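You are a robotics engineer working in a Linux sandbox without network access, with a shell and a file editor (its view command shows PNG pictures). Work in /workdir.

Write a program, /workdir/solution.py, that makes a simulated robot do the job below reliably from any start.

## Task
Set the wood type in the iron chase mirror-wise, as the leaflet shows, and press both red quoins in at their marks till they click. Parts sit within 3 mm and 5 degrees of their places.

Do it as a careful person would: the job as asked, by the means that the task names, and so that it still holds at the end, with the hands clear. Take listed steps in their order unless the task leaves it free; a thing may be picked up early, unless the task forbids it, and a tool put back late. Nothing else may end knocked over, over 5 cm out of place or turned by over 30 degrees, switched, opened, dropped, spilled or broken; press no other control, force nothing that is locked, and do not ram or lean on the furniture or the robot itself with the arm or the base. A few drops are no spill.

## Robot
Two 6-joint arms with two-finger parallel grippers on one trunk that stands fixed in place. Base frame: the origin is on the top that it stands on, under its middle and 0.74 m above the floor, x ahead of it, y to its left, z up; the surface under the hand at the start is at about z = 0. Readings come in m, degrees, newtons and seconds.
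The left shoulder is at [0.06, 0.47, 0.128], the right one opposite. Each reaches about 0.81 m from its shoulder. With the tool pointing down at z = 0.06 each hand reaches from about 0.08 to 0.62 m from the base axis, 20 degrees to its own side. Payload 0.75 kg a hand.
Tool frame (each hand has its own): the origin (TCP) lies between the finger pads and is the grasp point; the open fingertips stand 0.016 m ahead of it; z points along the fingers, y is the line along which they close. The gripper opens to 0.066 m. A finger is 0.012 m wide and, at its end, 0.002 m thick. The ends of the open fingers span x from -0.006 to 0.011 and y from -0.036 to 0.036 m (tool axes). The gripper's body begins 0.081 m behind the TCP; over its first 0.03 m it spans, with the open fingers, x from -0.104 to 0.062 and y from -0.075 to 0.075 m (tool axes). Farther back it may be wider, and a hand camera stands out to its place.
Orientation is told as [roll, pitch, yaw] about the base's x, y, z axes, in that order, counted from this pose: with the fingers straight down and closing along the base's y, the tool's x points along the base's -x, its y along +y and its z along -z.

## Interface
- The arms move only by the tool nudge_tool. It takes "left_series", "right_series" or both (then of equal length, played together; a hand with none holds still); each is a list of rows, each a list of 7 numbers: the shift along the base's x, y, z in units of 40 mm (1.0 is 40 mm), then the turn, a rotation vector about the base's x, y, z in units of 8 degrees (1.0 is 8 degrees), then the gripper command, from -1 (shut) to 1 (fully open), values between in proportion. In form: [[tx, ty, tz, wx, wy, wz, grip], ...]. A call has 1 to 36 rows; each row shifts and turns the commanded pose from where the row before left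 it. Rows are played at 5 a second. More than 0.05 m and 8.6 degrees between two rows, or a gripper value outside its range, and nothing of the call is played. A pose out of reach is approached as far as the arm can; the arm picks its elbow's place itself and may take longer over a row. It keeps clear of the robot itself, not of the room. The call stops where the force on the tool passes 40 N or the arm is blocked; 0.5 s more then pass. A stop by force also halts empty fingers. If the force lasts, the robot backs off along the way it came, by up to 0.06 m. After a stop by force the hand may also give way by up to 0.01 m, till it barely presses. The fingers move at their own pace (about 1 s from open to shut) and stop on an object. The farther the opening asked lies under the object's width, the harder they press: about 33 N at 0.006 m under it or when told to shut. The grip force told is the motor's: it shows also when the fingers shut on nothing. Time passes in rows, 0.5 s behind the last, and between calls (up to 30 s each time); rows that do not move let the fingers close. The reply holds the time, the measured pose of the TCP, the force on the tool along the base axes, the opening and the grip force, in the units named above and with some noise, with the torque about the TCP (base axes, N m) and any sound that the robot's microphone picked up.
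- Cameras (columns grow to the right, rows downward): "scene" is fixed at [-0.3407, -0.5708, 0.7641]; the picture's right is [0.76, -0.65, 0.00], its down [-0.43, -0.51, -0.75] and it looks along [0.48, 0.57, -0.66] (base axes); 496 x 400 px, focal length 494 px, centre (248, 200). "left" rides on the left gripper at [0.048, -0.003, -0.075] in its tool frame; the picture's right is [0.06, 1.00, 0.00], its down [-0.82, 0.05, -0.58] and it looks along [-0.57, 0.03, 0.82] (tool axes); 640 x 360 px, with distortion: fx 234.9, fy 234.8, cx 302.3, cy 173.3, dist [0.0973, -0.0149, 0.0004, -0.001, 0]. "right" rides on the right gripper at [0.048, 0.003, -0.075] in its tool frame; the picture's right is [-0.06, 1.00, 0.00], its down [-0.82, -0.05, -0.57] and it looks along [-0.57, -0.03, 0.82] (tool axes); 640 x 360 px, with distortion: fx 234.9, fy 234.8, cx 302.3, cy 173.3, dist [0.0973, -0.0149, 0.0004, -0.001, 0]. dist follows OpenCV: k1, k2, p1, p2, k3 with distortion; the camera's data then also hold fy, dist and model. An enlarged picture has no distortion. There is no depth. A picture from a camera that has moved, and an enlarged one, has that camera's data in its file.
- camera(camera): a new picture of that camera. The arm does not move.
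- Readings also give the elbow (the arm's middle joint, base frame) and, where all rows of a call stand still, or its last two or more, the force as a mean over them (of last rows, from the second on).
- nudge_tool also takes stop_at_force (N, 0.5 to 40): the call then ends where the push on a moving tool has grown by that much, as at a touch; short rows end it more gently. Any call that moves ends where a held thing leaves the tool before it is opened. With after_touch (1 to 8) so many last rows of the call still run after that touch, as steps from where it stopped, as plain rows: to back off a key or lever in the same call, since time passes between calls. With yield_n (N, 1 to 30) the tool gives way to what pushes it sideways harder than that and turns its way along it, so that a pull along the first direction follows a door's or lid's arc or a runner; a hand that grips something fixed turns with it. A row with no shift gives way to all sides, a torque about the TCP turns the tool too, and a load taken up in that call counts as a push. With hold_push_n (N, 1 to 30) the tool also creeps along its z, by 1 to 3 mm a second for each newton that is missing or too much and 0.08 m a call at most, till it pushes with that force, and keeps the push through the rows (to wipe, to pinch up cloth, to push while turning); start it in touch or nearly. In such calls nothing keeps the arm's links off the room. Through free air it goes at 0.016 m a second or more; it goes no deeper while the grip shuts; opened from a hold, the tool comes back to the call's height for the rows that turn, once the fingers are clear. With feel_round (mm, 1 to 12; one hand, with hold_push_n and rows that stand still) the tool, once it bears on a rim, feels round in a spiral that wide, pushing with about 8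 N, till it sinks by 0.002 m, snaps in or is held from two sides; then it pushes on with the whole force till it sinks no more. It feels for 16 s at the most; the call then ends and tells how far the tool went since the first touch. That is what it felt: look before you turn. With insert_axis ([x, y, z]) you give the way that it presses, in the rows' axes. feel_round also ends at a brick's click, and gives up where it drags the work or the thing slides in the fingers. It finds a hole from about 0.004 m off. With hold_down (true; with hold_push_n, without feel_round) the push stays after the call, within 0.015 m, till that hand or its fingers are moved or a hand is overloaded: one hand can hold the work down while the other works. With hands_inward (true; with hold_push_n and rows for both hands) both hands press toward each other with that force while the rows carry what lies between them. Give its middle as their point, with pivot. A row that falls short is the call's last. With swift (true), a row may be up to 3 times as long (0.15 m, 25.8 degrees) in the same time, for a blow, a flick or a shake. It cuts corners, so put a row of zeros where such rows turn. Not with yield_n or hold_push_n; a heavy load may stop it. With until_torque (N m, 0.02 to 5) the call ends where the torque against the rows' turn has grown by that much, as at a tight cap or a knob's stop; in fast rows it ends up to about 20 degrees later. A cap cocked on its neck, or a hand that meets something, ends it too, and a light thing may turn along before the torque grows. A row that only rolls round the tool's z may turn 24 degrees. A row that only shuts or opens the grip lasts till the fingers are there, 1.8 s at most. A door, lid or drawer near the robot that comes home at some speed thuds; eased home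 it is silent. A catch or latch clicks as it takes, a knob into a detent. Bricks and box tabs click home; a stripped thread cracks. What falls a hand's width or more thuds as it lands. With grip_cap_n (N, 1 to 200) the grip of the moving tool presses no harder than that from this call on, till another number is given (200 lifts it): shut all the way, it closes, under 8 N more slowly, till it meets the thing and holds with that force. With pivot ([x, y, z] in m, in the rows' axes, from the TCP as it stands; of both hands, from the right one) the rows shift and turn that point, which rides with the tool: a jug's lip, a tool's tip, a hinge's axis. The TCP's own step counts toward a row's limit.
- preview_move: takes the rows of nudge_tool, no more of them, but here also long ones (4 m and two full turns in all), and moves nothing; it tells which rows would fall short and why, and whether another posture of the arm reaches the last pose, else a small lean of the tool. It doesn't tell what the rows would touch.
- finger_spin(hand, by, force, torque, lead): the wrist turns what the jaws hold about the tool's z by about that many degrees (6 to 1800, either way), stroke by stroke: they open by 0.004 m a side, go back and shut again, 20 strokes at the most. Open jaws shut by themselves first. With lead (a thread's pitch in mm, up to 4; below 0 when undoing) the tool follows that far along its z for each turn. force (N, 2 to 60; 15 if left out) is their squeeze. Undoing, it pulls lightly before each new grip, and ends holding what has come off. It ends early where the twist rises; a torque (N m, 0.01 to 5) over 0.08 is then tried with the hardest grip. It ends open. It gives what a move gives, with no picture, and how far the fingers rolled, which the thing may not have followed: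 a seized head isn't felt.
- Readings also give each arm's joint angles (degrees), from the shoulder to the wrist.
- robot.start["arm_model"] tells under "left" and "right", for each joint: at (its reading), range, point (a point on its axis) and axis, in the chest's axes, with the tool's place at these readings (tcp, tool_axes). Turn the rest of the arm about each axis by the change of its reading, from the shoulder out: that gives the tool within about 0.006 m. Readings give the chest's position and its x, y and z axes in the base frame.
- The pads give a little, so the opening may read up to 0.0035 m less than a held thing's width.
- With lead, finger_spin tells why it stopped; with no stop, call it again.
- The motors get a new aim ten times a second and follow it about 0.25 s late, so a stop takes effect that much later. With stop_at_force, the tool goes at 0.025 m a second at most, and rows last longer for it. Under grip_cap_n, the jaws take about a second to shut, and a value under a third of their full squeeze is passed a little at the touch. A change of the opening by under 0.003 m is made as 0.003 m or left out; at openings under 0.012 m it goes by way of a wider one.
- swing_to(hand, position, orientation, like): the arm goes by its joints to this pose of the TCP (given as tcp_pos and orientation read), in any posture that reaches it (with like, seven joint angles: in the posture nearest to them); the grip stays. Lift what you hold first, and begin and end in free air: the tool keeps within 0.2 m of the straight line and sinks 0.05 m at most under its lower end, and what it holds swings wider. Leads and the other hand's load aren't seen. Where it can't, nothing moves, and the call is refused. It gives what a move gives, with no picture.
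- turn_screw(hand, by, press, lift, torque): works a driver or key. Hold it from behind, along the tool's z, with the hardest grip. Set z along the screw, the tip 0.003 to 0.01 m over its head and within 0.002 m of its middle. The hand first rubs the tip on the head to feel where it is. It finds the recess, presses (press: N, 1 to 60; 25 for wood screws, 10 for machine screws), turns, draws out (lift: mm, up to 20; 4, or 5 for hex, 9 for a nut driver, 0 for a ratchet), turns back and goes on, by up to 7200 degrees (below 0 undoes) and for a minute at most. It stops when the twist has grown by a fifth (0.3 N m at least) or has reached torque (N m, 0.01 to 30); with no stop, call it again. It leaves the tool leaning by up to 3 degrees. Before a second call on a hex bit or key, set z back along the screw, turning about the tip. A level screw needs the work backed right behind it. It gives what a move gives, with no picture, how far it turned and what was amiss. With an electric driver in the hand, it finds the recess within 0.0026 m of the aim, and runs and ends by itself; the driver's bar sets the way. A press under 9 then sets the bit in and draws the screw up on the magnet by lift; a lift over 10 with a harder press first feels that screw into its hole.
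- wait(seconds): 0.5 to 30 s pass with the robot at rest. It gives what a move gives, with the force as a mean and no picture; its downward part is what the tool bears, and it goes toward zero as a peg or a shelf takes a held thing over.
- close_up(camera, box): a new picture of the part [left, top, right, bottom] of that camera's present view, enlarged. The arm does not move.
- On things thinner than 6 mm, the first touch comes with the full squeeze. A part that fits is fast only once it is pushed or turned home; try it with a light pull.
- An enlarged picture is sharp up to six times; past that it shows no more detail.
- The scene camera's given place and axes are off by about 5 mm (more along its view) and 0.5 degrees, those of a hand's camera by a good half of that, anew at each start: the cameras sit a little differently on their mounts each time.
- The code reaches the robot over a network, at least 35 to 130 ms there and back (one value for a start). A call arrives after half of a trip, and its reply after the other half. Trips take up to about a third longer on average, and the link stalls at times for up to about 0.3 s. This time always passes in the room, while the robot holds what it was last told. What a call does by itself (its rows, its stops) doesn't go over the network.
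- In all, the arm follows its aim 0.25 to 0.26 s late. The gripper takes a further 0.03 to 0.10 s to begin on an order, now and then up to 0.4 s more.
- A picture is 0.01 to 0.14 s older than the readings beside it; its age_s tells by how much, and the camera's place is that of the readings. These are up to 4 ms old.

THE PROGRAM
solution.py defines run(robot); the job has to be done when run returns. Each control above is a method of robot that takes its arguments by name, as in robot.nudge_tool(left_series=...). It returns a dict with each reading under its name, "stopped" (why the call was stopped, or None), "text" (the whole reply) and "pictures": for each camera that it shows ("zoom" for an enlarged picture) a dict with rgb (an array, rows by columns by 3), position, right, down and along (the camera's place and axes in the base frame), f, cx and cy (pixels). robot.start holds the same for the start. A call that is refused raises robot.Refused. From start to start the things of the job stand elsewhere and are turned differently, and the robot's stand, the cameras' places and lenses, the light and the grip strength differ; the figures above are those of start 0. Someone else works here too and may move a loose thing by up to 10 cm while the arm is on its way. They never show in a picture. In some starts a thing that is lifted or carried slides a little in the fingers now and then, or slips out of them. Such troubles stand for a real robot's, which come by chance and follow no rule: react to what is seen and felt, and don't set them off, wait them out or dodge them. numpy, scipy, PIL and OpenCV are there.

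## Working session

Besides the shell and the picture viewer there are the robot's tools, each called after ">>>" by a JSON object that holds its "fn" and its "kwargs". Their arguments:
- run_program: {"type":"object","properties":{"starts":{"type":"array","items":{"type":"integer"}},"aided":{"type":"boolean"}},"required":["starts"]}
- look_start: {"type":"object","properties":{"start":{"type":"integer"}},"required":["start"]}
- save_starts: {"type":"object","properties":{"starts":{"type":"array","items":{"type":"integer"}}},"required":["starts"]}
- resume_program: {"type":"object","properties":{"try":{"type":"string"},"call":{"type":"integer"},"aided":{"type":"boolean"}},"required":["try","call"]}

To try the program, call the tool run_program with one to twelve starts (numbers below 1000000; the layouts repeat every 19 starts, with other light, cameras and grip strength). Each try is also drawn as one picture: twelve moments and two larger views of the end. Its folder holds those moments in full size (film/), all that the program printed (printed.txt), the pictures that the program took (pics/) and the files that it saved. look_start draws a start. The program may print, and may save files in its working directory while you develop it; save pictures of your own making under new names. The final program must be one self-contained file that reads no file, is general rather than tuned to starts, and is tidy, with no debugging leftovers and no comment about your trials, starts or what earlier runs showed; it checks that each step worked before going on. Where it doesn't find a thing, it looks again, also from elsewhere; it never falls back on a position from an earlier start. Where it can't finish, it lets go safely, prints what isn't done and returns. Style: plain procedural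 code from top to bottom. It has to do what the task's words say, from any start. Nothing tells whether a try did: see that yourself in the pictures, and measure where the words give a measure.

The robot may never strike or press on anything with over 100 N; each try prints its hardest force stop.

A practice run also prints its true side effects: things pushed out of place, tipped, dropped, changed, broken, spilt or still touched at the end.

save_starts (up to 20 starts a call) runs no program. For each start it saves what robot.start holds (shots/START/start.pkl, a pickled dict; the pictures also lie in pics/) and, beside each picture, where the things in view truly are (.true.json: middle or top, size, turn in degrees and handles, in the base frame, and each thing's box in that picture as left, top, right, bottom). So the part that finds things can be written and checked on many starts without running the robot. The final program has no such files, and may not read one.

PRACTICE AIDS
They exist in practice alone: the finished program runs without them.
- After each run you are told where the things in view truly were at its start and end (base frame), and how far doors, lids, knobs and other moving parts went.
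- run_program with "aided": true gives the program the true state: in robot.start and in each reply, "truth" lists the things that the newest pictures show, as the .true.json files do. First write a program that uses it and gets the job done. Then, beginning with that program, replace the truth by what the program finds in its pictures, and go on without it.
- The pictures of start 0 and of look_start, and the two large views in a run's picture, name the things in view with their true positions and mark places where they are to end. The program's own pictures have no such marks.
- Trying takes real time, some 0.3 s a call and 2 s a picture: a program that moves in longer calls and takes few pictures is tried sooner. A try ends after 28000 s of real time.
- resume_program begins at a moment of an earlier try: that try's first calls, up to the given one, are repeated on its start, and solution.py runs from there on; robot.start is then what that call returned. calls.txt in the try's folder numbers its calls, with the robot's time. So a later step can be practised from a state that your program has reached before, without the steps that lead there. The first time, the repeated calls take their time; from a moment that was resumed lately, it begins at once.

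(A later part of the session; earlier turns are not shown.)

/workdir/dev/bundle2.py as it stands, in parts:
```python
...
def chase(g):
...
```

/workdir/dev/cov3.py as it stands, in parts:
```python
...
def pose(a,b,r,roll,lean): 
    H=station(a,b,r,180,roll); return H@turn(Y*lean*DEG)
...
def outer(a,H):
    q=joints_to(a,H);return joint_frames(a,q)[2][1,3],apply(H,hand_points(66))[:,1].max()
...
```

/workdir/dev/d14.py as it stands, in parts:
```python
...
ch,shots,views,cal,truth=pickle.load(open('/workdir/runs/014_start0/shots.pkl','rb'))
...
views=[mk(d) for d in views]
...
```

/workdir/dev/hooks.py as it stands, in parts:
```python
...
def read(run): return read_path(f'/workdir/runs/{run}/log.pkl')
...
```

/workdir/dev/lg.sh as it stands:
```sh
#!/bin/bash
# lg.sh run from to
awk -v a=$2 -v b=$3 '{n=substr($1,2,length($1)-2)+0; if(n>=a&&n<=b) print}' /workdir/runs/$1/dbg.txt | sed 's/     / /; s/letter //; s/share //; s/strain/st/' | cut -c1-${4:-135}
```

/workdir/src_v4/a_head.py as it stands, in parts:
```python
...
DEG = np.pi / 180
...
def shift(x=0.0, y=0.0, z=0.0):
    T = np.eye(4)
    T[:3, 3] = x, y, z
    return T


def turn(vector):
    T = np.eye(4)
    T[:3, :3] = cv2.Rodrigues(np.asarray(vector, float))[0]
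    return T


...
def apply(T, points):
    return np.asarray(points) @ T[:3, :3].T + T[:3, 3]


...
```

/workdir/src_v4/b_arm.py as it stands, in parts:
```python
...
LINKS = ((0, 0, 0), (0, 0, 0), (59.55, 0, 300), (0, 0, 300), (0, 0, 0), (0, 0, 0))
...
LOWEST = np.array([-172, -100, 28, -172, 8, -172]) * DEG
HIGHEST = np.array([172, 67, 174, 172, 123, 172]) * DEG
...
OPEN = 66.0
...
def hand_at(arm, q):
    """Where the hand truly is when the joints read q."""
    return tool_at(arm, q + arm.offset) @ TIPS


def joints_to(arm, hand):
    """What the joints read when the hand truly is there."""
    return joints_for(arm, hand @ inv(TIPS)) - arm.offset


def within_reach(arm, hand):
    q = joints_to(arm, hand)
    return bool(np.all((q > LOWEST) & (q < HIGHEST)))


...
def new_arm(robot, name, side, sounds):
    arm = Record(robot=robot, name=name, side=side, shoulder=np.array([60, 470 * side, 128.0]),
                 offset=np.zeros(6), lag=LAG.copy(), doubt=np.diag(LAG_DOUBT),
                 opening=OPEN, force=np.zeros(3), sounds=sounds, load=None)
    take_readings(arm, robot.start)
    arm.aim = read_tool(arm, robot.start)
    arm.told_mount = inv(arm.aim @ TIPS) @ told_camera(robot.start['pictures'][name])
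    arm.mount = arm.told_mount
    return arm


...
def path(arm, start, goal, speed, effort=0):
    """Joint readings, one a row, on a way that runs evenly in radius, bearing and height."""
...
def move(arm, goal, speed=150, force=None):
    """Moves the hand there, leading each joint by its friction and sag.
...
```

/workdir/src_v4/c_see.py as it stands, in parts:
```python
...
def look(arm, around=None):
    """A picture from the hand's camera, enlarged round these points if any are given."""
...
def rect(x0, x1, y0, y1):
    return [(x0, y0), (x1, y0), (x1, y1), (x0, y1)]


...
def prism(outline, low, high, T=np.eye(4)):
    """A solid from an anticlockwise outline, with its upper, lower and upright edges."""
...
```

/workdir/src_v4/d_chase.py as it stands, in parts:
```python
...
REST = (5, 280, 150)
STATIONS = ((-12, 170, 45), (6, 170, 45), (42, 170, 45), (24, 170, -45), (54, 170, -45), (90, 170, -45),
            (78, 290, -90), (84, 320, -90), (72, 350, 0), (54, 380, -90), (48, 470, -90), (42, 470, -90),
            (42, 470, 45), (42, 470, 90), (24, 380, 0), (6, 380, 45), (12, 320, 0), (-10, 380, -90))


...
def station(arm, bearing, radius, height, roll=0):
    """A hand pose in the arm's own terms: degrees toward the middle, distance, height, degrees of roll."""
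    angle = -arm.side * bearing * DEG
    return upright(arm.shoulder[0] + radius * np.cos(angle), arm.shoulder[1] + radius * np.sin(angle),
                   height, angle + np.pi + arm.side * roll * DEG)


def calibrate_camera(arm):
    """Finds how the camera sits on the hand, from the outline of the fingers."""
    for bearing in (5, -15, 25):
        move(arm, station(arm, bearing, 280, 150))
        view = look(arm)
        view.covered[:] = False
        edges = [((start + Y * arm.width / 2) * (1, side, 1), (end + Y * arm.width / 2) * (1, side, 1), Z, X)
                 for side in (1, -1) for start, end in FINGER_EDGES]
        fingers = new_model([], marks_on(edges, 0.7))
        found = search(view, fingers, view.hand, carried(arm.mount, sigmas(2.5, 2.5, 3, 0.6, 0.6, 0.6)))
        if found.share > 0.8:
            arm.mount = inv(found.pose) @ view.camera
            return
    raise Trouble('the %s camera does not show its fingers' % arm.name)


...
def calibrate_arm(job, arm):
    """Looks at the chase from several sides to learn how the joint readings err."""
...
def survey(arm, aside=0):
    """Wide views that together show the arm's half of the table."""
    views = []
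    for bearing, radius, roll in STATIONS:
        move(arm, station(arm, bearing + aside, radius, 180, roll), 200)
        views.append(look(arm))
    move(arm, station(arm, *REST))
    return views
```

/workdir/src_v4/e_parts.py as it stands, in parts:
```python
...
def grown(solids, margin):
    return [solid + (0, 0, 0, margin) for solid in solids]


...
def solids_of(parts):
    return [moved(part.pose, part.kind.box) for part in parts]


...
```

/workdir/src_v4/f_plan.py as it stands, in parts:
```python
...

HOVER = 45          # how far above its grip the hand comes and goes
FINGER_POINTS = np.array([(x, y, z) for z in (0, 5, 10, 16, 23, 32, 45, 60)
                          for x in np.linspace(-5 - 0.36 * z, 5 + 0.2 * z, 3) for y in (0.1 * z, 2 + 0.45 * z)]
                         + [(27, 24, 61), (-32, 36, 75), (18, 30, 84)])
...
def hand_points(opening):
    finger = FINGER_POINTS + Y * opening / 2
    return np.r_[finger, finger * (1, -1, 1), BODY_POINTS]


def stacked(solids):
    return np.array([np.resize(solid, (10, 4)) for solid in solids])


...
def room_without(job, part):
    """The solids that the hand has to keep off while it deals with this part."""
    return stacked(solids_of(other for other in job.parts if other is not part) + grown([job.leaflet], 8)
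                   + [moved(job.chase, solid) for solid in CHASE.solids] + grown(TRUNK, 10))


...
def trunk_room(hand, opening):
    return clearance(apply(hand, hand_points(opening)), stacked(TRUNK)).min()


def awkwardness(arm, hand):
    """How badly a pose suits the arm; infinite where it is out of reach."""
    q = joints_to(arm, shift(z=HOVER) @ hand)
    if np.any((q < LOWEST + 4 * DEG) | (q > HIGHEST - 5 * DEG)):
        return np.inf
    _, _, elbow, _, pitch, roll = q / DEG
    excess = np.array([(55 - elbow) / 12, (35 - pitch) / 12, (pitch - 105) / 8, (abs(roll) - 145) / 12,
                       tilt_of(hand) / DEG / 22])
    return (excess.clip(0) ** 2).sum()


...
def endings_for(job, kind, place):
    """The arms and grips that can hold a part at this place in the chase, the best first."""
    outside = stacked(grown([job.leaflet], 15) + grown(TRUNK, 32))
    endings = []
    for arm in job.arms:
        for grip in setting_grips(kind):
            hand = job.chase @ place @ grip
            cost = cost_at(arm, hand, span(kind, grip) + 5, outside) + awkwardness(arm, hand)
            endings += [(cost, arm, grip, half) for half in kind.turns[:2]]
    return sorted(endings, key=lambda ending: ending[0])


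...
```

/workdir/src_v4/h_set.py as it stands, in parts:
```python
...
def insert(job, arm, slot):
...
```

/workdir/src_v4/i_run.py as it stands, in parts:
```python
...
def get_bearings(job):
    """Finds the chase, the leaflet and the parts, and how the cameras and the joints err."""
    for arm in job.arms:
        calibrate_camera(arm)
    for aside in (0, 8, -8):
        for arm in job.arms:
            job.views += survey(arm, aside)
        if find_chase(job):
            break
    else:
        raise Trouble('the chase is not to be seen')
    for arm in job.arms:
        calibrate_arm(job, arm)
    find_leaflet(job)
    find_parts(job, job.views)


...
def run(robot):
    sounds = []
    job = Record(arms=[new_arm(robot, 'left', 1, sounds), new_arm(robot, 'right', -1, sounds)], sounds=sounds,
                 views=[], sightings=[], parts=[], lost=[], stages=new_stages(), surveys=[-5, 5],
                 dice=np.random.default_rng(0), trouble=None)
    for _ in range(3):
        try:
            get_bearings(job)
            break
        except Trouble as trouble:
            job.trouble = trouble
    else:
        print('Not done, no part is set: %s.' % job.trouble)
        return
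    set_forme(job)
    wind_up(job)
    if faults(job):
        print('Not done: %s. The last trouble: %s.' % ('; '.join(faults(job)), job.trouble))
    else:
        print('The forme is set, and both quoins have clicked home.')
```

View /workdir/view/a.png

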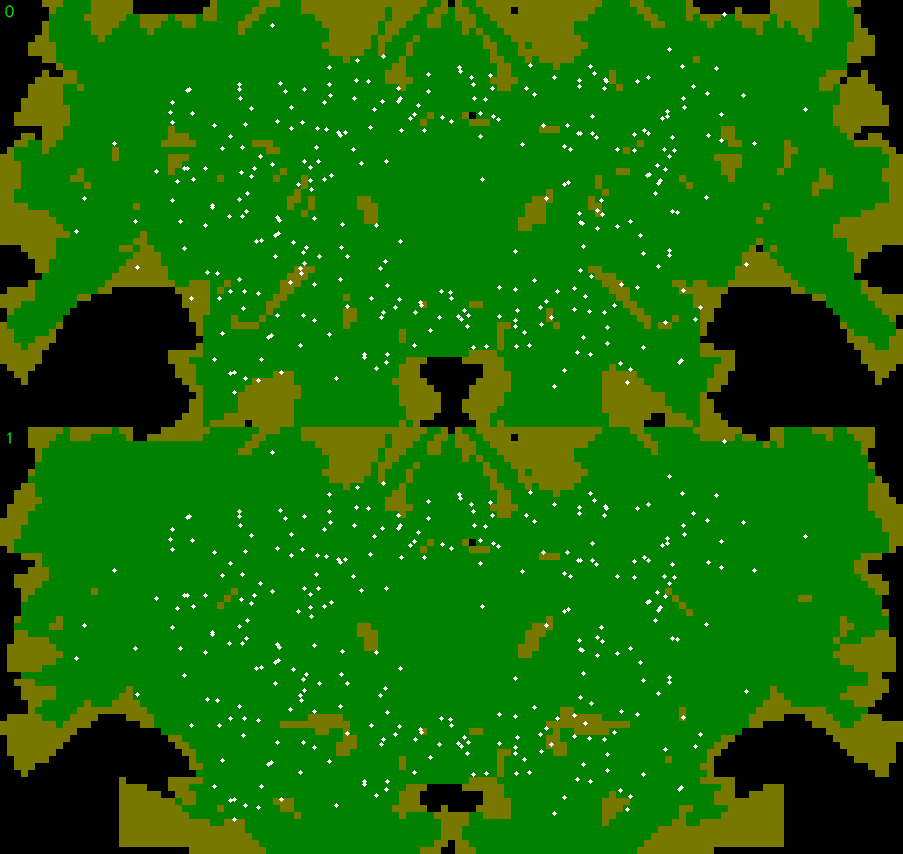

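```bash
cd /workdir; python3 - <<'E'
import re
def sub(f,a,b):
    s=open(f).read(); assert s.count(a)==1,(f,a,s.count(a)); open(f,'w').write(s.replace(a,b))
sub('src/d_chase.py','''STATIONS = ((-12, 170, 45), (6, 170, 45), (42, 170, 45), (24, 170, -45), (54, 170, -45), (90, 170, -45),
            (78, 290, -90), (84, 320, -90), (72, 350, 0), (54, 380, -90), (48, 470, -90), (42, 470, -90),
            (42, 470, 45), (42, 470, 90), (24, 380, 0), (6, 380, 45), (12, 320, 0), (-10, 380, -90))
''','''# Bearing, radius, roll and lean of the views that cover the table; in none does an arm stand far out to its side.
STATIONS = ((6, 290, 45, -20), (6, 170, 45, 0), (24, 170, -45, 0), (24, 170, 0, -20), (54, 170, 0, -20),
            (96, 230, 90, -20), (78, 290, -90, 0), (84, 320, -90, 0), (72, 350, 0, 0), (54, 380, -90, 0),
            (48, 470, -90, 0), (42, 470, -90, 0), (42, 470, 45, 0), (42, 470, 90, 0), (24, 380, 0, 0),
            (6, 380, 45, 0), (12, 320, 0, 0), (-6, 410, -90, -20))
''')
sub('src/d_chase.py','''    for bearing, radius, roll in STATIONS:
        move(arm, station(arm, bearing + aside, radius, 180, roll), 200)
        views.append(look(arm))
''','''    for bearing, radius, roll, lean in STATIONS:
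        hand = station(arm, bearing + aside, radius, 180, roll) @ turn(Y * lean * DEG)
        if within_reach(arm, hand):
            move(arm, hand, 200)
            views.append(look(arm))
''')
sub('src/d_chase.py','for bearing in (5, -15, 25):','for bearing in (5, 25, 45):')
sub('src/b_arm.py','''def within_reach(arm, hand):
    q = joints_to(arm, hand)
    return bool(np.all((q > LOWEST) & (q < HIGHEST)))
''','''def in_range(arm, q, margin=0):
    """Whether the joints keep this far from their ends, and the elbow within the room that it has to its side."""
    waist, lean = (q + arm.offset)[:2]
    elbow = arm.shoulder[1] + np.sin(waist) * (LINKS[2][0] * np.cos(lean) + LINKS[2][2] * np.sin(lean))
    return bool(np.all((q > LOWEST + margin) & (q < HIGHEST - margin)) and arm.side * elbow < arm.elbow_room)


def within_reach(arm, hand):
    return in_range(arm, joints_to(arm, hand))
''')
sub('src/b_arm.py',"opening=OPEN, force=np.zeros(3), sounds=sounds, load=None)","elbow_room=550, opening=OPEN, force=np.zeros(3), sounds=sounds, load=None)")
sub('src/f_plan.py',"    if np.any((q < LOWEST + 4 * DEG) | (q > HIGHEST - 5 * DEG)):\n","    if not in_range(arm, q, 4.5 * DEG):\n")
sub('src/f_plan.py','''    return stacked(solids_of(other for other in job.parts if other is not part) + grown([job.leaflet], 8)
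''','''    sides = [prism(rect(-900, 900, y, y + 500), 0, 900, shift(y=job.chase[1, 3]))[0] for y in (SIDE, -SIDE - 500)]
    return stacked(solids_of(other for other in job.parts if other is not part) + grown([job.leaflet], 8) + sides
''')
sub('src/f_plan.py',"HOVER = 45          # how far above its grip the hand comes and goes\n","HOVER = 45          # how far above its grip the hand comes and goes\nSIDE = 730          # how far the robot may go to either side of the chase, clear of the room's walls\n")
sub('src/i_run.py',"for aside in (0, 8, -8):","for aside in (0, 4, 8):")
sub('src/i_run.py',"surveys=[-5, 5]","surveys=[2, 6]")
sub('src/i_run.py','''    for arm in job.arms:
        calibrate_arm(job, arm)
''','''    for arm in job.arms:
        arm.elbow_room = SIDE - 30 + arm.side * job.chase[1, 3]
        calibrate_arm(job, arm)
''')
E
dev/build.sh dev/t4.py; cat > /tmp/chk.py <<'E'
import sys;sys.path.insert(0,'/workdir/dev')
from cov3 import *
a.elbow_room=550
for aside in (0,8):
    H=[station(a,*REST)]+[pose(a,b+aside,r,o,l) for b,r,o,l in STATIONS]+[station(a,*REST)]
    for k in range(len(H)-1):
        hs=[hand_at(a,q) for q in path(a,H[k],H[k+1],100)]
        o=np.array([outer(a,h) for h in hs]);qs=np.array([joints_to(a,h) for h in hs])/DEG
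        print(aside,k,o.max(0).round(),round(min(trunk_room(h,66) for h in hs)),round(min(apply(h,hand_points(66))[:,2].min() for h in hs)),qs[-1].round(),within_reach(a,H[k+1]))
E
python3 /tmp/chk.py; grep -nE "Trouble|reglet" runs/025_start38/dbg.txt | cut -c1-170 | sed -n 1,45p
```

```text
0 0 [473. 547.] 133 152 [  3.  -1. 100. -12.  97. -36.] True
0 1 [481. 545.] 60 178 [ -5. -36. 128.  -0.  88. -44.] True
0 2 [523. 531.] 60 180 [-25. -36. 128.  -0.  88.  44.] True
0 3 [520. 476.] 64 177 [-24. -20. 120.   0. 101.   0.] True
0 4 [509. 448.] 96 178 [-54. -20. 120.  -0. 101.  -0.] True
0 5 [522. 367.] 93 178 [-77. -21. 120. -19.  88. -70.] True
0 6 [520. 314.] 96 173 [-79. -13. 110.  -0.  83.  89.] True
0 7 [468. 253.] 102 180 [-85.  -7. 104.   0.  83.  89.] True
0 8 [446. 229.] 84 180 [-72.  -1.  97.  -0.  84.   0.] True
0 9 [416. 238.] 135 180 [-55.   4.  91.  -0.  85.  89.] True
0 10 [393. 229.] 225 180 [-48.  23.  65.  -0.  93.  90.] True
0 11 [355. 225.] 259 180 [-42.  23.  65.  -0.  93.  90.] True
0 12 [355. 235.] 271 180 [-42.  23.  64.  -0.  93. -45.] True
0 13 [357. 248.] 271 180 [-42.  23.  65.  -0.  93. -90.] True
0 14 [436. 394.] 237 180 [-24.   5.  90.   0.  85.  -0.] True
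0 15 [462. 512.] 216 180 [ -6.   5.  90.  -0.  85. -45.] True
0 16 [465. 509.] 177 180 [-12.  -6. 103.   0.  83.  -0.] True
0 17 [463. 552.] 183 175 [-5. 12. 84. 20. 89. 78.] True
0 18 [471. 549.] 131 150 [ -5. -13. 116.   0.  77.   0.] True
8 0 [470. 518.] 135 153 [ -5.  -1. 100. -12.  97. -36.] True
8 1 [499. 511.] 55 178 [-13. -36. 128.   0.  88. -44.] True
8 2 [539. 509.] 55 180 [-33. -36. 128.  -0.  88.  44.] True
8 3 [535. 456.] 61 177 [-32. -20. 120.  -0. 101.  -0.] True
8 4 [513. 422.] 96 178 [-62. -20. 120.   0. 101.   0.] True
8 5 [523. 356.] 89 178 [-85. -21. 120. -19.  88. -70.] True
8 6 [521. 315.] 96 173 [-87. -13. 110.   0.  83.  89.] True
8 7 [468. 246.] 75 180 [-93.  -7. 104.   0.  83.  89.] True
8 8 [446. 225.] 57 180 [-80.  -1.  97.  -0.  84.  -0.] True
8 9 [414. 212.] 115 180 [-63.   4.  91.   0.  85.  89.] True
8 10 [386. 202.] 200 180 [-56.  23.  65.   0.  93.  90.] True
8 11 [339. 183.] 227 180 [-50.  23.  65.  -0.  93.  90.] True
8 12 [338. 189.] 228 180 [-50.  23.  64.   0.  93. -45.] True
8 13 [340. 193.] 257 180 [-50.  23.  65.  -0.  93. -90.] True
8 14 [425. 345.] 237 180 [-32.   5.  90.   0.  85.  -0.] True
8 15 [450. 460.] 221 180 [-14.   5.  90.  -0.  85. -45.] True
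8 16 [461. 458.] 184 180 [-20.  -6. 103.  -0.  83.   0.] True
8 17 [459. 493.] 190 175 [-13.  12.  84.  20.  89.  78.] True
8 18 [471. 522.] 131 150 [ -5. -13. 116.   0.  77.   0.] True
2:[112] [('N', 156, -151), ('T', 92, 173), ('E', 230, -381), ('quoin', 381, 145), ('T', 363, -159), ('quoin', 443, -96), ('I', 153, 297), ('P', 9, 309), ('S', 438, 382), 
69:[266] thin reglet 258.0 320.5 0.3 1.1 2.8 141.2 left cost 0.0 grip 0.0 0.0 7.5 0.0 0.0 180.0  t 745
70:[270]     identify thin reglet share 0.92 n 360 strain 0.6 | 256.8 320.4 -1.3 -2.2 0.8 -38.9
71:[272]     second thin reglet share 0.87 n 266 strain 0.5 | 256.9 319.7 -1.3 -2.2 0.7 -39.0
72:[276]     grip thin reglet share 0.88 n 207 strain 0.1 | moved -0.1 -0.0 0.0 -0.0 0.1 0.1 | grip -0.6 -0.0 7.5 0.3 0.0 179.9 w 7.5
73:[278]     grip thin reglet share 0.86 n 207 strain 0.0 | moved -0.0 0.0 0.0 -0.0 -0.0 -0.1 | grip -0.6 -0.0 7.5 0.3 0.0 179.9 w 7.5
80:[291]     place thin reglet share 0.94 n 269 strain 0.2 | -3.3 0.1 -0.0 -0.0 -0.0 -90.3
82:[297]     push thin reglet -0.6 -0.6 -0.2 0.1 0.0 -0.1
91:[303]     place thin reglet share 0.78 n 564 strain 4.6 | 14.7 0.2 0.1 0.8 -0.5 -90.0
127:[375] !! Trouble: the letter N lies otherwise than thought
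195:[522] thick reglet 53.2 -241.3 1.3 1.6 0.3 82.6 right cost 0.0 grip 0.0 0.0 11.0 0.0 0.0 0.0  t 1138
196:[526]     identify thick reglet share 0.74 n 415 strain 0.9 | 54.6 -241.2 -0.5 -0.5 0.1 82.8
197:[528]     second thick reglet share 0.81 n 270 strain 0.3 | 54.4 -240.8 -0.6 -0.2 -0.5 -97.3
198:[532]     grip thick reglet share 0.92 n 216 strain 0.4 | moved -0.1 -0.0 -0.1 -0.1 -0.2 0.0 | grip 0.5 0.0 10.6 0.1 0.2 -0.0 w 11.7
199:[533] !! Trouble: the right arm was stopped: stopped in row 6 (right hand): the held thing left the tool; the commanded pose is now the measured one
200:[548] thick reglet 101.6 -190.9 6.5 69.2 -69.5 -69.7 right cost 55.0 grip -0.0 1.0 8.0 -90.0 -0.1 0.1 via 198.2 -210.6 6.3 79.6 -49.9 -49.9 t 1181
201:[551]     identify thick reglet share 0.76 n 418 strain 0.4 | 102.6 -190.3 5.8 69.1 -69.7 -69.4
202:[553]     second thick reglet share 0.85 n 279 strain 5.9 | 102.2 -188.8 4.1 69.2 -69.7 -69.7
203:[557]     grip thick reglet share 0.91 n 217 strain 0.0 | moved 0.2 -0.0 -0.0 0.0 0.1 -0.1 | grip -0.3 0.0 8.0 -90.0 -0.3 0.4 w 14.7
204:[560]     grip thick reglet share 0.93 n 217 strain 0.0 | moved 0.1 0.0 -0.0 -0.0 0.1 -0.0 | grip -0.4 0.1 8.0 -90.0 -0.3 0.4 w 14.7
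205:[566] thick reglet 198.3 -212.3 6.3 79.6 -49.9 -49.9 right cost 55.0 grip 0.0 1.2 8.0 0.0 127.3 127.3 via 99.1 -151.4 6.3 89.5 -10.9 -10.9 t 1205
206:[570]     identify thick reglet share 0.91 n 376 strain 3.6 | 198.2 -214.5 4.3 79.2 -50.2 -49.0
207:[572]     second thick reglet share 0.88 n 269 strain 0.9 | 199.0 -214.6 4.2 79.1 -50.3 -48.8
208:[576] !! Trouble: the right arm was stopped: stopped in row 8 (right hand): the held thing left the tool; the commanded pose is now the measured one
209:[590] thick reglet 163.5 -225.8 6.5 56.4 83.9 86.4 right cost 55.0 grip 0.0 1.0 8.0 0.2 127.2 127.2 via 173.5 -182.9 6.3 39.3 102.9 102.9 t 1251
210:[593]     identify thick reglet share 0.80 n 376 strain 2.9 | 162.5 -226.3 4.2 57.2 83.6 86.9
211:[595]     second thick reglet share 0.87 n 273 strain 0.2 | 162.6 -226.4 4.2 57.1 83.7 86.9
212:[599]     grip thick reglet share 0.95 n 221 strain 0.4 | moved -0.2 0.1 0.0 -0.1 -0.6 0.2 | grip -1.3 1.0 7.9 0.6 -127.3 -127.1 w 15.0
213:[602]     grip thick reglet share 0.96 n 222 strain 0.1 | moved -0.1 0.0 0.0 -0.1 -0.1 -0.0 | grip -1.4 1.0 7.9 0.7 -127.4 -127.0 w 15.0
214:[608] thick reglet 174.3 -184.5 6.3 39.3 102.9 102.9 right cost 55.0 grip 0.0 1.2 8.0 0.0 127.3 127.3 via 59.5 -251.7 6.3 57.7 84.9 84.9 t 1274
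215:[611]     identify thick reglet share 0.73 n 384 strain 0.5 | 172.9 -186.0 6.2 39.3 102.9 102.9
216:[613]     second thick reglet share 0.78 n 273 strain 1.6 | 172.5 -186.1 5.1 39.5 102.8 102.9
217:[617]     grip thick reglet share 0.91 n 217 strain 0.9 | moved 0.4 0.0 -0.1 -0.0 -0.3 -0.1 | grip -0.0 1.2 8.0 -0.0 -127.2 -127.1 w 14.7
218:[620]     grip thick reglet share 0.94 n 218 strain 0.3 | moved -0.3 -0.0 -0.1 -0.0 -0.1 -0.0 | grip -0.3 1.2 8.0 0.1 -127.2 -127.1 w 14.7
219:[628] thick reglet 59.7 -254.0 6.3 57.7 84.9 84.9 right cost 55.0 grip 0.0 1.2 8.0 0.0 127.3 127.3 via 393.4 -259.6 6.3 42.7 100.0 100.0 t 1295
220:[631]     identify thick reglet share 0.79 n 376 strain 2.4 | 58.3 -255.4 4.2 58.3 84.7 85.3
221:[633]     second thick reglet share 0.85 n 275 strain 0.6 | 58.0 -254.9 3.6 58.3 84.7 85.3
222:[636] !! Trouble: the right arm was stopped: stopped in row 6 (right hand): the held thing left the tool; the commanded pose is now the measured one
223:[651] thick reglet 58.3 -255.6 6.6 58.0 84.3 84.8 right cost 55.0 grip 0.0 0.9 8.0 0.2 127.2 127.2 via 340.3 -230.7 6.3 84.9 -35.2 -35.2 t 1332
224:[654]     identify thick reglet share 0.79 n 376 strain 3.1 | 57.2 -254.9 3.8 58.8 84.0 85.2
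225:[656]     second thick reglet share 0.85 n 275 strain 0.2 | 56.9 -254.8 3.6 58.7 84.0 85.1
226:[661]     grip thick reglet share 0.92 n 218 strain 0.4 | moved -0.4 0.0 0.0 0.0 -0.6 -0.1 | grip -1.1 0.5 8.0 0.3 -127.0 -127.1 w 14.7
227:[664]     grip thick reglet share 0.75 n 219 strain 4.7 | moved 0.3 -0.1 -0.3 -0.2 -1.3 -0.1 | grip -0.8 0.8 8.1 1.7 -126.5 -126.2 w 14.7
228:[670] thick reglet 340.1 -231.4 6.3 84.9 -35.2 -35.2 right cost 55.0 grip 0.0 1.2 8.0 -90.0 -0.0 -0.0 via 112.1 -120.9 6.3 70.2 -67.9 -67.9 t 1357
229:[674]     identify thick reglet share 0.82 n 376 strain 3.8 | 337.6 -231.4 5.4 85.3 -34.4 -36.0
```

```bash
cd /workdir; for r in runs/02[1-5]_*; do awk -v r=$(basename $r) '/ cost /{last=$0} /left the tool|slipped out/{print r, $1, "DROP", substr(last,1,30), substr(last,index(last,"grip"),34)} /    grip /{n=split($0,a,"moved "); split(a[2],b," "); if (b[1]*b[1]+b[3]*b[3]>3 || b[5]*b[5]>16) print r,$1,$3,$4,"moved",b[1],b[3],b[5], "share", $6}' $r/dbg.txt; done | cut -c1-120
```

```text
021_start1 [194] letter T moved -2.1 -0.3 -0.4 share 0.86
021_start3 [287] thin reglet moved 4.0 0.1 1.9 share 0.88
021_start5 [566] thick reglet moved 6.6 0.2 -3.2 share 0.85
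021_start6 [282] thin reglet moved 1.8 0.0 0.8 share 0.81
021_start6 [349] letter S moved -1.0 -1.8 -0.6 share 0.88
021_start6 [399] letter N moved 1.7 -1.4 -0.2 share 0.90
021_start7 [122] letter & moved -1.8 -0.3 -0.5 share 0.79
021_start7 [150] wide spacer moved -0.6 -4.4 -6.9 share 0.86
021_start7 [276] letter P moved -1.9 -0.5 -0.5 share 0.89
021_start7 [299] thin reglet moved 2.5 -0.1 0.7 share 0.78
021_start7 [413] letter N moved -2.0 0.2 -0.3 share 0.94
021_start7 [492] letter P moved -4.0 -1.1 30.0 share 0.88
021_start8 [207] letter T moved 1.8 -0.6 -0.6 share 0.92
023_start1 [194] letter T moved -2.6 -0.3 -0.2 share 0.87
023_start1 [378] letter N moved -0.4 -1.7 -1.6 share 0.85
023_start1 [383] letter N moved -0.9 -3.8 2.2 share 0.88
023_start1 [523] thick reglet moved -2.0 -0.1 -0.8 share 0.89
023_start10 [122] letter & moved -2.1 -0.2 0.2 share 0.89
023_start10 [395] letter S moved -0.6 -3.3 1.5 share 0.87
023_start10 [515] letter R moved -1.1 -2.1 -0.8 share 0.90
023_start10 [712] quoin share moved -2.1 0.4 0.9 share n
023_start11 [230] letter T moved 2.4 -0.6 -0.7 share 0.86
023_start11 [281] letter O moved 2.2 -0.6 -0.4 share 0.89
023_start11 [557] letter R moved 3.3 -0.1 -0.4 share 0.92
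023_start11 [709] quoin share moved 2.3 -0.4 -0.3 share n
023_start11 [765] quoin share moved 3.1 -0.4 -0.1 share n
023_start13 [260] letter P moved -1.9 -0.2 0.3 share 0.89
023_start13 [535] thick reglet moved -1.8 -0.2 -0.7 share 0.77
023_start4 [377] letter N moved 1.9 0.1 -0.1 share 0.90
023_start4 [518] thick reglet moved -1.8 0.0 -0.9 share 0.58
023_start5 [258] letter P moved -2.0 -0.4 -0.4 share 0.87
023_start7 [149] wide spacer moved -0.6 -2.2 -1.0 share 0.73
023_start7 [275] letter P moved -1.9 -0.3 -0.6 share 0.89
023_start7 [300] thin reglet moved 2.2 -0.1 0.9 share 0.79
023_start7 [367] letter S moved 0.4 -2.0 -0.5 share 0.88
023_start7 [412] letter N moved -1.8 -0.4 -0.1 share 0.94
023_start7 [470] letter R moved 0.7 -3.7 0.1 share 0.90
023_start7 [493] letter P moved -4.5 -1.4 32.6 share 0.88
023_start7 [496] letter P moved -0.8 -3.3 -0.1 share 0.88
023_start7 [640] quoin share moved -2.4 -0.0 0.0 share n
025_start106 [257] letter T moved -1.9 -0.5 -0.4 share 0.85
025_start106 [367] thin reglet moved -4.3 -0.0 3.8 share 0.79
025_start106 [559] letter R moved -2.2 -0.3 0.2 share 0.91
025_start106 [787] quoin share moved -0.6 3.7 -2.1 share n
025_start106 [799] quoin share moved -0.5 3.2 -0.3 share n
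025_start106 [813] quoin share moved -0.5 2.8 0.1 share n
025_start106 [844] quoin share moved -0.7 4.4 -1.2 share n
025_start106 [857] quoin share moved -0.5 2.7 -0.1 share n
025_start106 [870] quoin share moved -0.8 3.3 -0.1 share n
025_start106 [899] quoin share moved -0.5 2.9 -0.2 share n
025_start106 [914] quoin share moved -0.5 3.4 -0.2 share n
025_start106 [929] quoin share moved -0.5 3.0 -0.3 share n
025_start106 [944] quoin share moved -2.0 0.1 0.4 share n
025_start106 [967] quoin share moved -1.8 -0.1 0.4 share n
025_start106 [983] quoin share moved -0.9 5.4 -2.4 share n
025_start106 [995] quoin share moved -0.7 4.7 -0.2 share n
025_start106 [1029] quoin share moved -2.1 0.5 0.5 share n
025_start17 [214] letter T moved 0.2 -2.2 -0.3 share 0.88
025_start17 [493] letter P moved -1.1 -6.8 -0.8 share 0.84
025_start18 [703] quoin share moved 1.5 -1.0 -0.0 share n
025_start21 [199] letter T moved 0.5 -1.8 0.9 share 0.90
025_start21 [249] letter P moved 1.8 -0.2 -0.3 share 0.91
025_start21 [273] thin reglet moved 2.6 -0.1 0.3 share 0.69
025_start21 [403] letter N moved 0.0 -3.8 0.8 share 0.90
025_start21 [460] letter R moved 2.1 -0.3 -0.0 share 0.92
025_start21 [657] quoin share moved 2.4 0.4 0.0 share n
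025_start21 [694] quoin share moved 2.0 0.1 0.6 share n
025_start38 [463] letter P moved -0.1 -1.8 0.1 share 0.85
025_start38 [533] DROP [522] thick reglet 53.2 -241.3 grip 0.0 0.0 11.0 0.0 0.0 0.0  t 1
025_start38 [576] DROP [566] thick reglet 198.3 -212. grip 0.0 1.2 8.0 0.0 127.3 127.3 v
025_start38 [636] DROP [628] thick reglet 59.7 -254.0 grip 0.0 1.2 8.0 0.0 127.3 127.3 v
025_start38 [772] thick reglet moved -2.7 -0.1 -1.1 share 0.71
025_start38 [786] DROP [756] thick reglet 114.6 -49.3 grip 0.0 1.2 8.0 -90.0 -0.0 -0.0 v
025_start41 [561] thick reglet moved -2.4 -0.1 -1.0 share 0.59
025_start44 [121] letter & moved -1.7 -0.6 -1.0 share 0.86
025_start44 [511] thick reglet moved -6.7 0.2 -3.7 share 0.68
025_start44 [549] quoin share moved -1.9 -0.2 -0.1 share n
025_start44 [595] quoin share moved -1.9 -0.6 -0.0 share n
025_start46 [174] letter S moved -2.2 -0.1 0.1 share 0.88
025_start46 [198] letter T moved -1.9 -0.3 -0.4 share 0.90
025_start46 [546] thick reglet moved -5.4 -1.1 -1.6 share 0.86
025_start46 [630] quoin share moved -1.5 1.0 0.5 share nawk: fatal: cannot open file `runs/022_start0/dbg.txt' for reading: No such file or directory
awk: fatal: cannot open file `runs/022_start3/dbg.txt' for reading: No such file or directory
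awk: fatal: cannot open file `runs/024_start9/dbg.txt' for reading: No such file or directory
```

```bash
cd /workdir; grep -nE "thick reglet" runs/025_start106/dbg.txt | cut -c1-130 | tail -6; dev/lg.sh 025_start106 745 845 | grep -vE "identify|second" | cut -c1-120 | head -60; echo; for r in runs/02[35]_*; do echo -n "$(basename $r) "; grep "place thick" $r/dbg.txt | tail -1 | awk -F'|' '{printf "%s |", $2}'; awk '/quoin/{q=1} q&&/ near /{printf " near %s %s %s;", $3,$4,$5}' $r/dbg.txt | cut -c1-100; echo; done | grep -v '^$'
```

```text
225:[653]     grip thick reglet share 0.76 n 219 strain 2.1 | moved -0.7 -0.1 -0.2 -0.2 -0.0 -0.2 | grip 1.2 0.1 10.7 0.2 0.1 0.2 
226:[657]     grip thick reglet share 0.69 n 220 strain 0.9 | moved 0.1 -0.0 -0.1 -0.2 0.2 -0.0 | grip 1.1 0.1 10.8 0.4 -0.1 0.2 w
233:[670]     place thick reglet share 0.87 n 281 strain 0.5 | -44.7 0.0 0.2 0.1 0.1 -90.6
235:[676]     push thick reglet -1.3 0.3 -0.7 -0.3 0.2 0.1
238:[681]     place thick reglet share 0.90 n 574 strain 10.3 | -38.8 0.0 0.7 0.8 -0.7 -90.1
424:[1051] END thick reglet -1.3 -0.0 0.0 -0.1
[753] grip quoin 0.81 n 172 st 0.5 | moved -0.0 0.0 -1.1 -0.1 0.0 -0.1 | grip -1.3 0.0 11.4 93.8 -0.1 -153.6 w 42.9
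[756] grip quoin 0.98 n 173 st 0.2 | moved -0.1 0.0 -0.1 -0.0 0.6 -0.0 | grip -1.4 0.0 11.4 93.0 -0.2 -154.1 w 42.9
[761] quoin 82.1 -163.5 0.0 0.0 0.0 54.0 right cost 0.0 grip 0.0 0.0 14.0 0.0 0.0 0.0  t 1433
[771] grip quoin 0.87 n 273 st 0.1 | moved 0.1 0.0 -0.2 -0.1 0.1 -0.1 | grip -0.1 -0.0 14.3 0.1 -0.2 0.1 w 42.9
[773] grip quoin 0.85 n 274 st 0.0 | moved 0.1 -0.0 0.3 -0.0 -0.0 0.0 | grip -0.2 -0.0 14.1 0.1 -0.2 0.1 w 42.9
[774] chase  0.76 n 216 st 2.3 | 0.5 0.9 -1.2 0.8 0.4 -0.1
[778] near -0.2 -5.2 14.1 0.2 -0.1 0.1
[779] low -0.1 -4.6 11.2 0.6 -0.3 0.1
[780] left 1.7 4.5 13.9 -5.4 -0.5 0.0
[781] down 1.8 8.2 13.1 1.3 -0.7 -0.1
[782] down 2.4 11.1 11.6 1.3 -0.7 -0.0
[783] down 2.0 12.0 11.4 1.4 -0.7 0.3
[787] grip quoin 0.89 n 264 st 10.2 | moved -0.6 -0.1 3.7 -0.6 -2.1 -0.5 | grip 0.2 0.1 10.4 0.7 2.0 0.6 w 43.0
[788] chase  0.78 n 224 st 1.7 | 0.4 0.9 -1.1 0.7 0.2 -0.0
[790] near 0.4 -5.5 14.6 0.1 -0.0 -0.0
[791] low 1.8 -4.0 12.1 0.8 -0.2 0.1
[792] left 3.7 5.0 14.6 -5.4 -0.6 -0.3
[793] down 4.5 9.7 14.8 1.9 -1.1 -0.1
[794] down 5.1 12.8 12.3 1.7 -0.9 -0.2
[795] down 4.7 14.1 11.9 2.0 -1.0 -0.1
[799] grip quoin 0.90 n 253 st 6.1 | moved -0.5 -0.1 3.2 -0.6 -0.3 -0.3 | grip 0.6 0.3 7.1 1.3 2.2 0.9 w 43.2
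[800] chase  0.82 n 222 st 1.9 | 0.3 0.9 -0.8 0.8 0.1 -0.1
[802] near 0.0 -5.1 13.1 0.2 -0.2 -0.2
[803] low 0.8 -4.6 11.3 0.5 -0.3 0.1
[804] left 3.7 5.7 13.9 -5.3 -0.7 0.0
[805] down 3.8 9.3 14.4 1.5 -1.0 -0.1
[806] down 4.1 13.1 12.5 1.6 -0.9 -0.0
[807] down 4.2 14.0 12.4 1.9 -0.9 0.2
[809] !! Trouble: the quoin does not go down into its place
[813] grip quoin 0.94 n 233 st 3.8 | moved -0.5 0.1 2.8 0.1 0.1 0.2 | grip 1.0 0.3 4.3 1.3 2.2 0.7 w 43.0
[818] quoin 235.2 -316.5 0.0 0.0 0.0 93.1 right cost 0.0 grip 0.0 0.0 14.0 0.0 0.0 0.0  t 1546
[827] grip quoin 0.87 n 270 st 1.5 | moved -1.7 0.1 -0.1 0.1 0.3 0.1 | grip 1.4 -0.1 14.1 -0.1 -0.4 -0.1 w 42.9
[830] grip quoin 0.85 n 270 st 0.0 | moved 0.1 -0.0 0.2 0.0 -0.1 0.0 | grip 1.3 -0.0 14.0 -0.2 -0.3 -0.2 w 42.9
[831] chase  0.76 n 219 st 2.1 | 0.4 1.0 -1.0 0.8 0.3 -0.1
[835] near -0.5 -5.6 13.9 0.3 -0.1 0.0
[836] low 0.1 -6.0 10.5 0.5 -0.2 0.1
[837] left 1.4 1.9 13.3 -5.5 -0.4 0.0
[838] down 1.4 5.0 12.5 1.1 -0.7 0.1
[839] down 2.7 10.9 10.7 1.4 -0.8 0.4
[840] down 2.3 14.2 10.9 1.8 -1.0 0.3
[844] grip quoin 0.89 n 256 st 13.7 | moved -0.7 -0.2 4.4 -0.8 -1.2 -0.9 | grip 1.9 0.2 9.6 0.7 0.9 0.7 w 43.0
[845] chase  0.77 n 222 st 1.9 | 0.5 0.9 -0.8 0.8 0.2 -0.1

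023_start1  -38.9 0.3 0.6 0.9 -0.8 -90.0 | near 5.9 -0.0 5.7; near 6.5 0.2 5.2; near -0.3 -3.9 6.4; near -0.5 -4.1 6.8;
023_start10  -38.8 0.1 0.4 1.1 -0.9 -90.0 | near 6.3 0.0 6.1; near 6.2 -0.7 6.4; near 5.8 0.2 5.2; near 7.5 -0.6 4.8; near -0.8 -4.3 6.8; near 
023_start11  -38.7 0.1 0.7 0.9 -0.9 -90.1 | near 4.5 -0.1 5.0; near 7.0 -0.5 4.9; near 0.6 -5.2 7.3; near 0.6 -5.6 7.6;
023_start12  -38.7 0.3 0.6 0.6 -0.6 -90.1 | near 6.4 -1.3 5.4; near 7.4 0.1 6.5; near -0.4 -4.9 6.3; near -0.8 -4.8 8.2;
023_start13  -38.5 0.2 0.2 1.1 -0.7 -90.1 | near 6.1 -0.1 6.1; near 6.8 -0.0 5.9; near -0.7 -4.2 7.8; near -0.5 -5.2 7.3;
023_start14  -38.5 0.3 0.3 0.7 -0.5 -90.1 | near 5.3 -0.4 5.1; near 7.1 -0.4 5.3; near -0.1 -4.3 7.2; near -0.4 -4.3 7.6;
023_start4  -38.6 0.3 0.5 0.5 -0.5 -90.2 | near 5.1 -0.1 3.4; near 7.6 -0.3 6.1; near -0.6 -3.5 7.8; near -0.3 -5.3 7.2;
023_start5  -38.4 0.3 0.3 0.4 -0.5 -90.1 | near 5.3 -0.8 5.4; near 7.1 -0.0 6.2; near 0.0 -4.0 7.0; near -1.5 -3.8 8.0;
023_start7  -38.6 0.3 0.5 1.1 -0.9 -89.9 | near 6.7 0.0 4.3; near 6.3 -0.4 4.5; near -0.4 -3.1 7.7; near -1.2 -3.1 6.4;
023_start9  near 6.3 0.2 4.0;
025_start106  -38.8 0.0 0.7 0.8 -0.7 -90.1 | near 6.4 0.5 4.0; near 6.7 -0.8 5.3; near 6.5 -0.5 4.8; near -0.2 -5.2 14.1; near 0.4 -5.5 14.6; ne
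025_start16  -38.5 0.3 0.4 0.7 -0.6 -90.0 | near 6.7 0.1 4.8; near 6.6 -0.5 3.4; near -0.0 -4.0 7.0; near 0.0 -3.8 7.8;
025_start17  -38.5 -0.1 0.4 0.7 -0.6 -90.1 | near 5.9 -0.4 5.1; near 6.5 0.3 5.9; near -0.6 -3.9 8.2; near -0.8 -4.7 7.5;
025_start18  -38.7 0.3 0.2 1.4 -1.1 -89.9 | near 6.5 0.2 4.7; near 5.9 0.2 5.7; near -0.2 -3.5 7.8; near -0.3 -4.8 8.0;
025_start21  -38.4 0.3 0.6 1.6 -1.2 -90.1 | near 5.7 0.4 4.4; near 8.1 0.6 6.3; near -0.3 -2.7 6.6; near 1.2 -5.4 8.9;
025_start34 
025_start38  near 6.3 -1.1 3.9;
025_start41  -38.2 0.3 0.4 0.7 -0.7 -90.0 | near 6.0 -0.4 5.6; near 7.7 -0.4 4.8; near 0.2 -3.7 7.5; near -0.1 -5.6 7.1;
025_start44  -38.8 -0.1 0.5 2.3 -1.6 -90.0 | near 5.6 -1.0 3.8; near 6.3 -0.1 4.7; near -1.4 -4.8 9.3; near -1.6 -4.4 7.3;
025_start46  -38.8 0.3 0.5 1.3 -1.0 -90.0 | near 5.6 0.0 5.7; near 6.4 -0.1 5.0; near -0.6 -4.4 8.3; near -1.6 -4.5 7.4;
```

```bash
cd /workdir; for r in runs/02[35]_*; do awk '/ cost /{k=$2" "$3; if($2=="quoin")k="quoin"} / low /{ if(k~/reglet|quoin/) print k, $3,$4,$5}' $r/dbg.txt; done | python3 -c "
import sys,numpy as np,collections
D=collections.defaultdict(list)
for l in sys.stdin:
    p=l.split();D[' '.join(p[:-3])].append([float(v) for v in p[-3:]])
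for k,v in D.items():
    v=np.array(v);print(k,len(v),'x',np.percentile(v[:,0],[0,50,100]),'y',np.percentile(v[:,1],[0,50,100]),'z',np.sort(v[:,2]))
"; dev/lg.sh 025_start106 925 1051 | grep -vE "identify|second|chase|grip" | cut -c1-120 | head -70
```

```text
thin reglet 22 x [4.4  5.85 6.9 ] y [-1.3  -0.15  0.8 ] z [-0.8 -0.4 -0.3 -0.2 -0.   0.   0.2  0.3  0.4  0.6  0.6  0.8  1.   1.4
  1.7  2.   2.2  2.4  2.4  2.9  3.9  4.1]
thick reglet 17 x [6.  6.9 8.5] y [-1.   0.2  1.2] z [-0.5 -0.3 -0.2  0.  -0.   0.1  0.1  0.2  0.2  0.9  1.   1.1  1.3  1.3
  1.5  1.8  2.1]
quoin 46 x [-2.4 -0.1  2.1] y [-6.8  -4.05 -0.2 ] z [ 0.1  0.4  0.7  0.8  0.8  0.8  1.1  1.2  1.2  1.2  1.3  1.3  1.4  1.4
  1.4  1.5  1.7  1.7  1.7  1.8  1.9  1.9  2.   2.   2.1  2.1  2.2  2.2
  2.3  2.4  2.4  2.4  2.5  3.8  5.1 10.2 10.5 10.8 11.2 11.2 11.3 11.4
 11.6 11.7 12.1 12.2]
[926] !! Trouble: the quoin does not go down into its place
[949] near -2.1 -3.2 6.7 0.1 0.2 0.2
[950] low -2.1 -2.7 1.1 0.1 0.2 0.2
[951] left -2.4 -0.8 3.2 -6.9 0.4 0.1
[952] down -2.0 -0.3 1.3 -0.1 0.2 0.4
[953] press 7 -55.1 45.2 -0.1 0.7 0.6 0.3 [0.6, 4.7, 11.3] ['heard: snap']
[974] near 0.4 -5.6 13.4 0.4 -0.3 0.1
[975] low 1.1 -3.8 10.2 0.8 -0.5 -0.1
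[976] left 2.4 3.2 12.9 -5.5 -0.6 -0.1
[977] down 2.2 8.8 11.1 1.6 -1.0 -0.0
[978] down 3.0 10.7 10.2 1.3 -0.9 -0.1
[979] down 3.0 11.9 10.1 1.5 -0.9 -0.0
[986] near 0.8 -5.2 13.5 0.4 -0.3 0.0
[987] low 1.7 -4.2 11.2 0.8 -0.5 -0.1
[988] left 3.4 4.2 13.8 -5.2 -0.7 -0.3
[989] down 3.1 9.3 12.6 2.0 -0.9 -0.3
[990] down 3.7 12.7 11.1 1.8 -0.9 -0.3
[991] down 3.7 13.7 11.1 2.0 -0.9 -0.1
[999] near -1.1 -4.6 11.3 0.0 0.3 0.1
[1000] low -2.4 -4.1 3.8 -0.1 0.5 0.3
[1001] left -2.6 -1.0 5.8 -6.7 0.3 0.3
[1002] down -2.9 -0.9 4.1 -0.0 0.2 -0.4
[1003] press 7 -55.4 -44.6 2.8 0.5 0.4 -0.4 [3.1, 7.0, 15.4] []
[1004] press 11 -55.4 -44.6 2.7 0.7 0.3 -0.5 [2.0, 6.8, 20.7] []
[1005] press 15 -55.5 -44.6 2.7 0.8 0.1 -0.5 [3.7, 8.7, 24.2] []
[1006] press 19 -55.5 -44.6 2.7 0.8 -0.1 -0.5 [2.5, 8.2, 25.6] []
[1007] press 23 -55.4 -44.5 2.6 0.9 -0.2 -0.5 [3.3, 8.7, 28.3] []
[1008] press 26 -55.5 -44.4 2.6 0.9 -0.3 -0.5 [3.9, 10.4, 31.2] []
[1009] !! Trouble: the right arm was stopped: stopped in row 6 (right hand): the force on the tool passed its limit at 4
[1034] near -1.7 -3.9 7.9 0.0 0.3 0.1
[1035] low -1.7 -4.2 2.3 0.0 0.2 0.2
[1036] left -1.7 -0.9 4.9 -6.7 0.4 0.2
[1037] down -1.8 -0.9 2.3 0.0 0.3 0.3
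[1038] press 7 -54.5 -44.7 0.7 0.5 0.4 0.2 [1.8, 4.7, 15.5] []
[1039] press 11 -55.0 -44.7 -0.5 0.5 0.3 0.3 [2.5, 4.3, 14.9] ['heard: snap']
[1046] place & 0.75 n 374 st 13.1 | 40.0 68.2 1.2 0.8 0.3 -90.0
[1046] place wide spacer 0.91 n 97 st 0.6 | 40.0 37.4 0.2 0.1 -0.1 -90.0
[1046] place S 0.76 n 324 st 4.2 | 40.2 11.6 0.5 0.6 -0.3 -90.2
[1046] place T 0.79 n 274 st 5.5 | 40.2 -14.2 0.7 0.6 -0.5 -89.9
[1046] place O 0.75 n 301 st 3.0 | 40.2 -42.2 0.5 0.5 -0.2 -90.1
[1046] place P 0.75 n 264 st 9.0 | 40.2 -71.8 0.9 -0.0 -0.8 -89.9
[1048] place narrow spacer 0.95 n 89 st 0.3 | -10.7 78.4 0.1 0.1 -0.1 -89.9
[1048] place S 0.79 n 293 st 1.7 | -10.7 56.6 0.5 0.1 0.0 -90.2
[1048] place T 0.68 n 244 st 7.1 | -10.5 30.5 0.8 0.6 -0.5 -90.1
[1048] place N 0.74 n 342 st 5.2 | -10.4 2.0 0.4 0.6 -0.6 -90.0
[1048] place I 0.80 n 242 st 5.1 | -10.6 -21.4 0.4 0.1 -0.4 -89.9
[1048] place R 0.81 n 320 st 8.5 | -10.6 -43.3 0.9 0.4 -0.7 -89.6
[1048] place P 0.74 n 276 st 8.8 | -10.6 -72.6 0.8 -0.2 -0.9 -90.0
[1051] !! The forme is set, and both quoins have clicked home.
[1051] END & -0.2 0.2 0.0 -0.0 | wide spacer -0.2 0.1 0.0 0.0 | S -0.0 -0.2 0.0 -0.2 | T 0.0 -0.3 0.0 0.1 | O -0.0 -0.4 
[1051] END narrow spacer -0.5 -0.4 0.0 0.1 | S -0.5 -0.1 0.0 -0.2 | T -0.3 0.2 0.0 -0.1 | N -0.2 -0.2 0.0 0.0 | I -0.4 -
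[1051] END thick reglet -1.3 -0.0 0.0 -0.1
[1051] END quoin 0.0 0.0 0.0 0.0 | quoin 0.0 0.0 0.0 0.0
```

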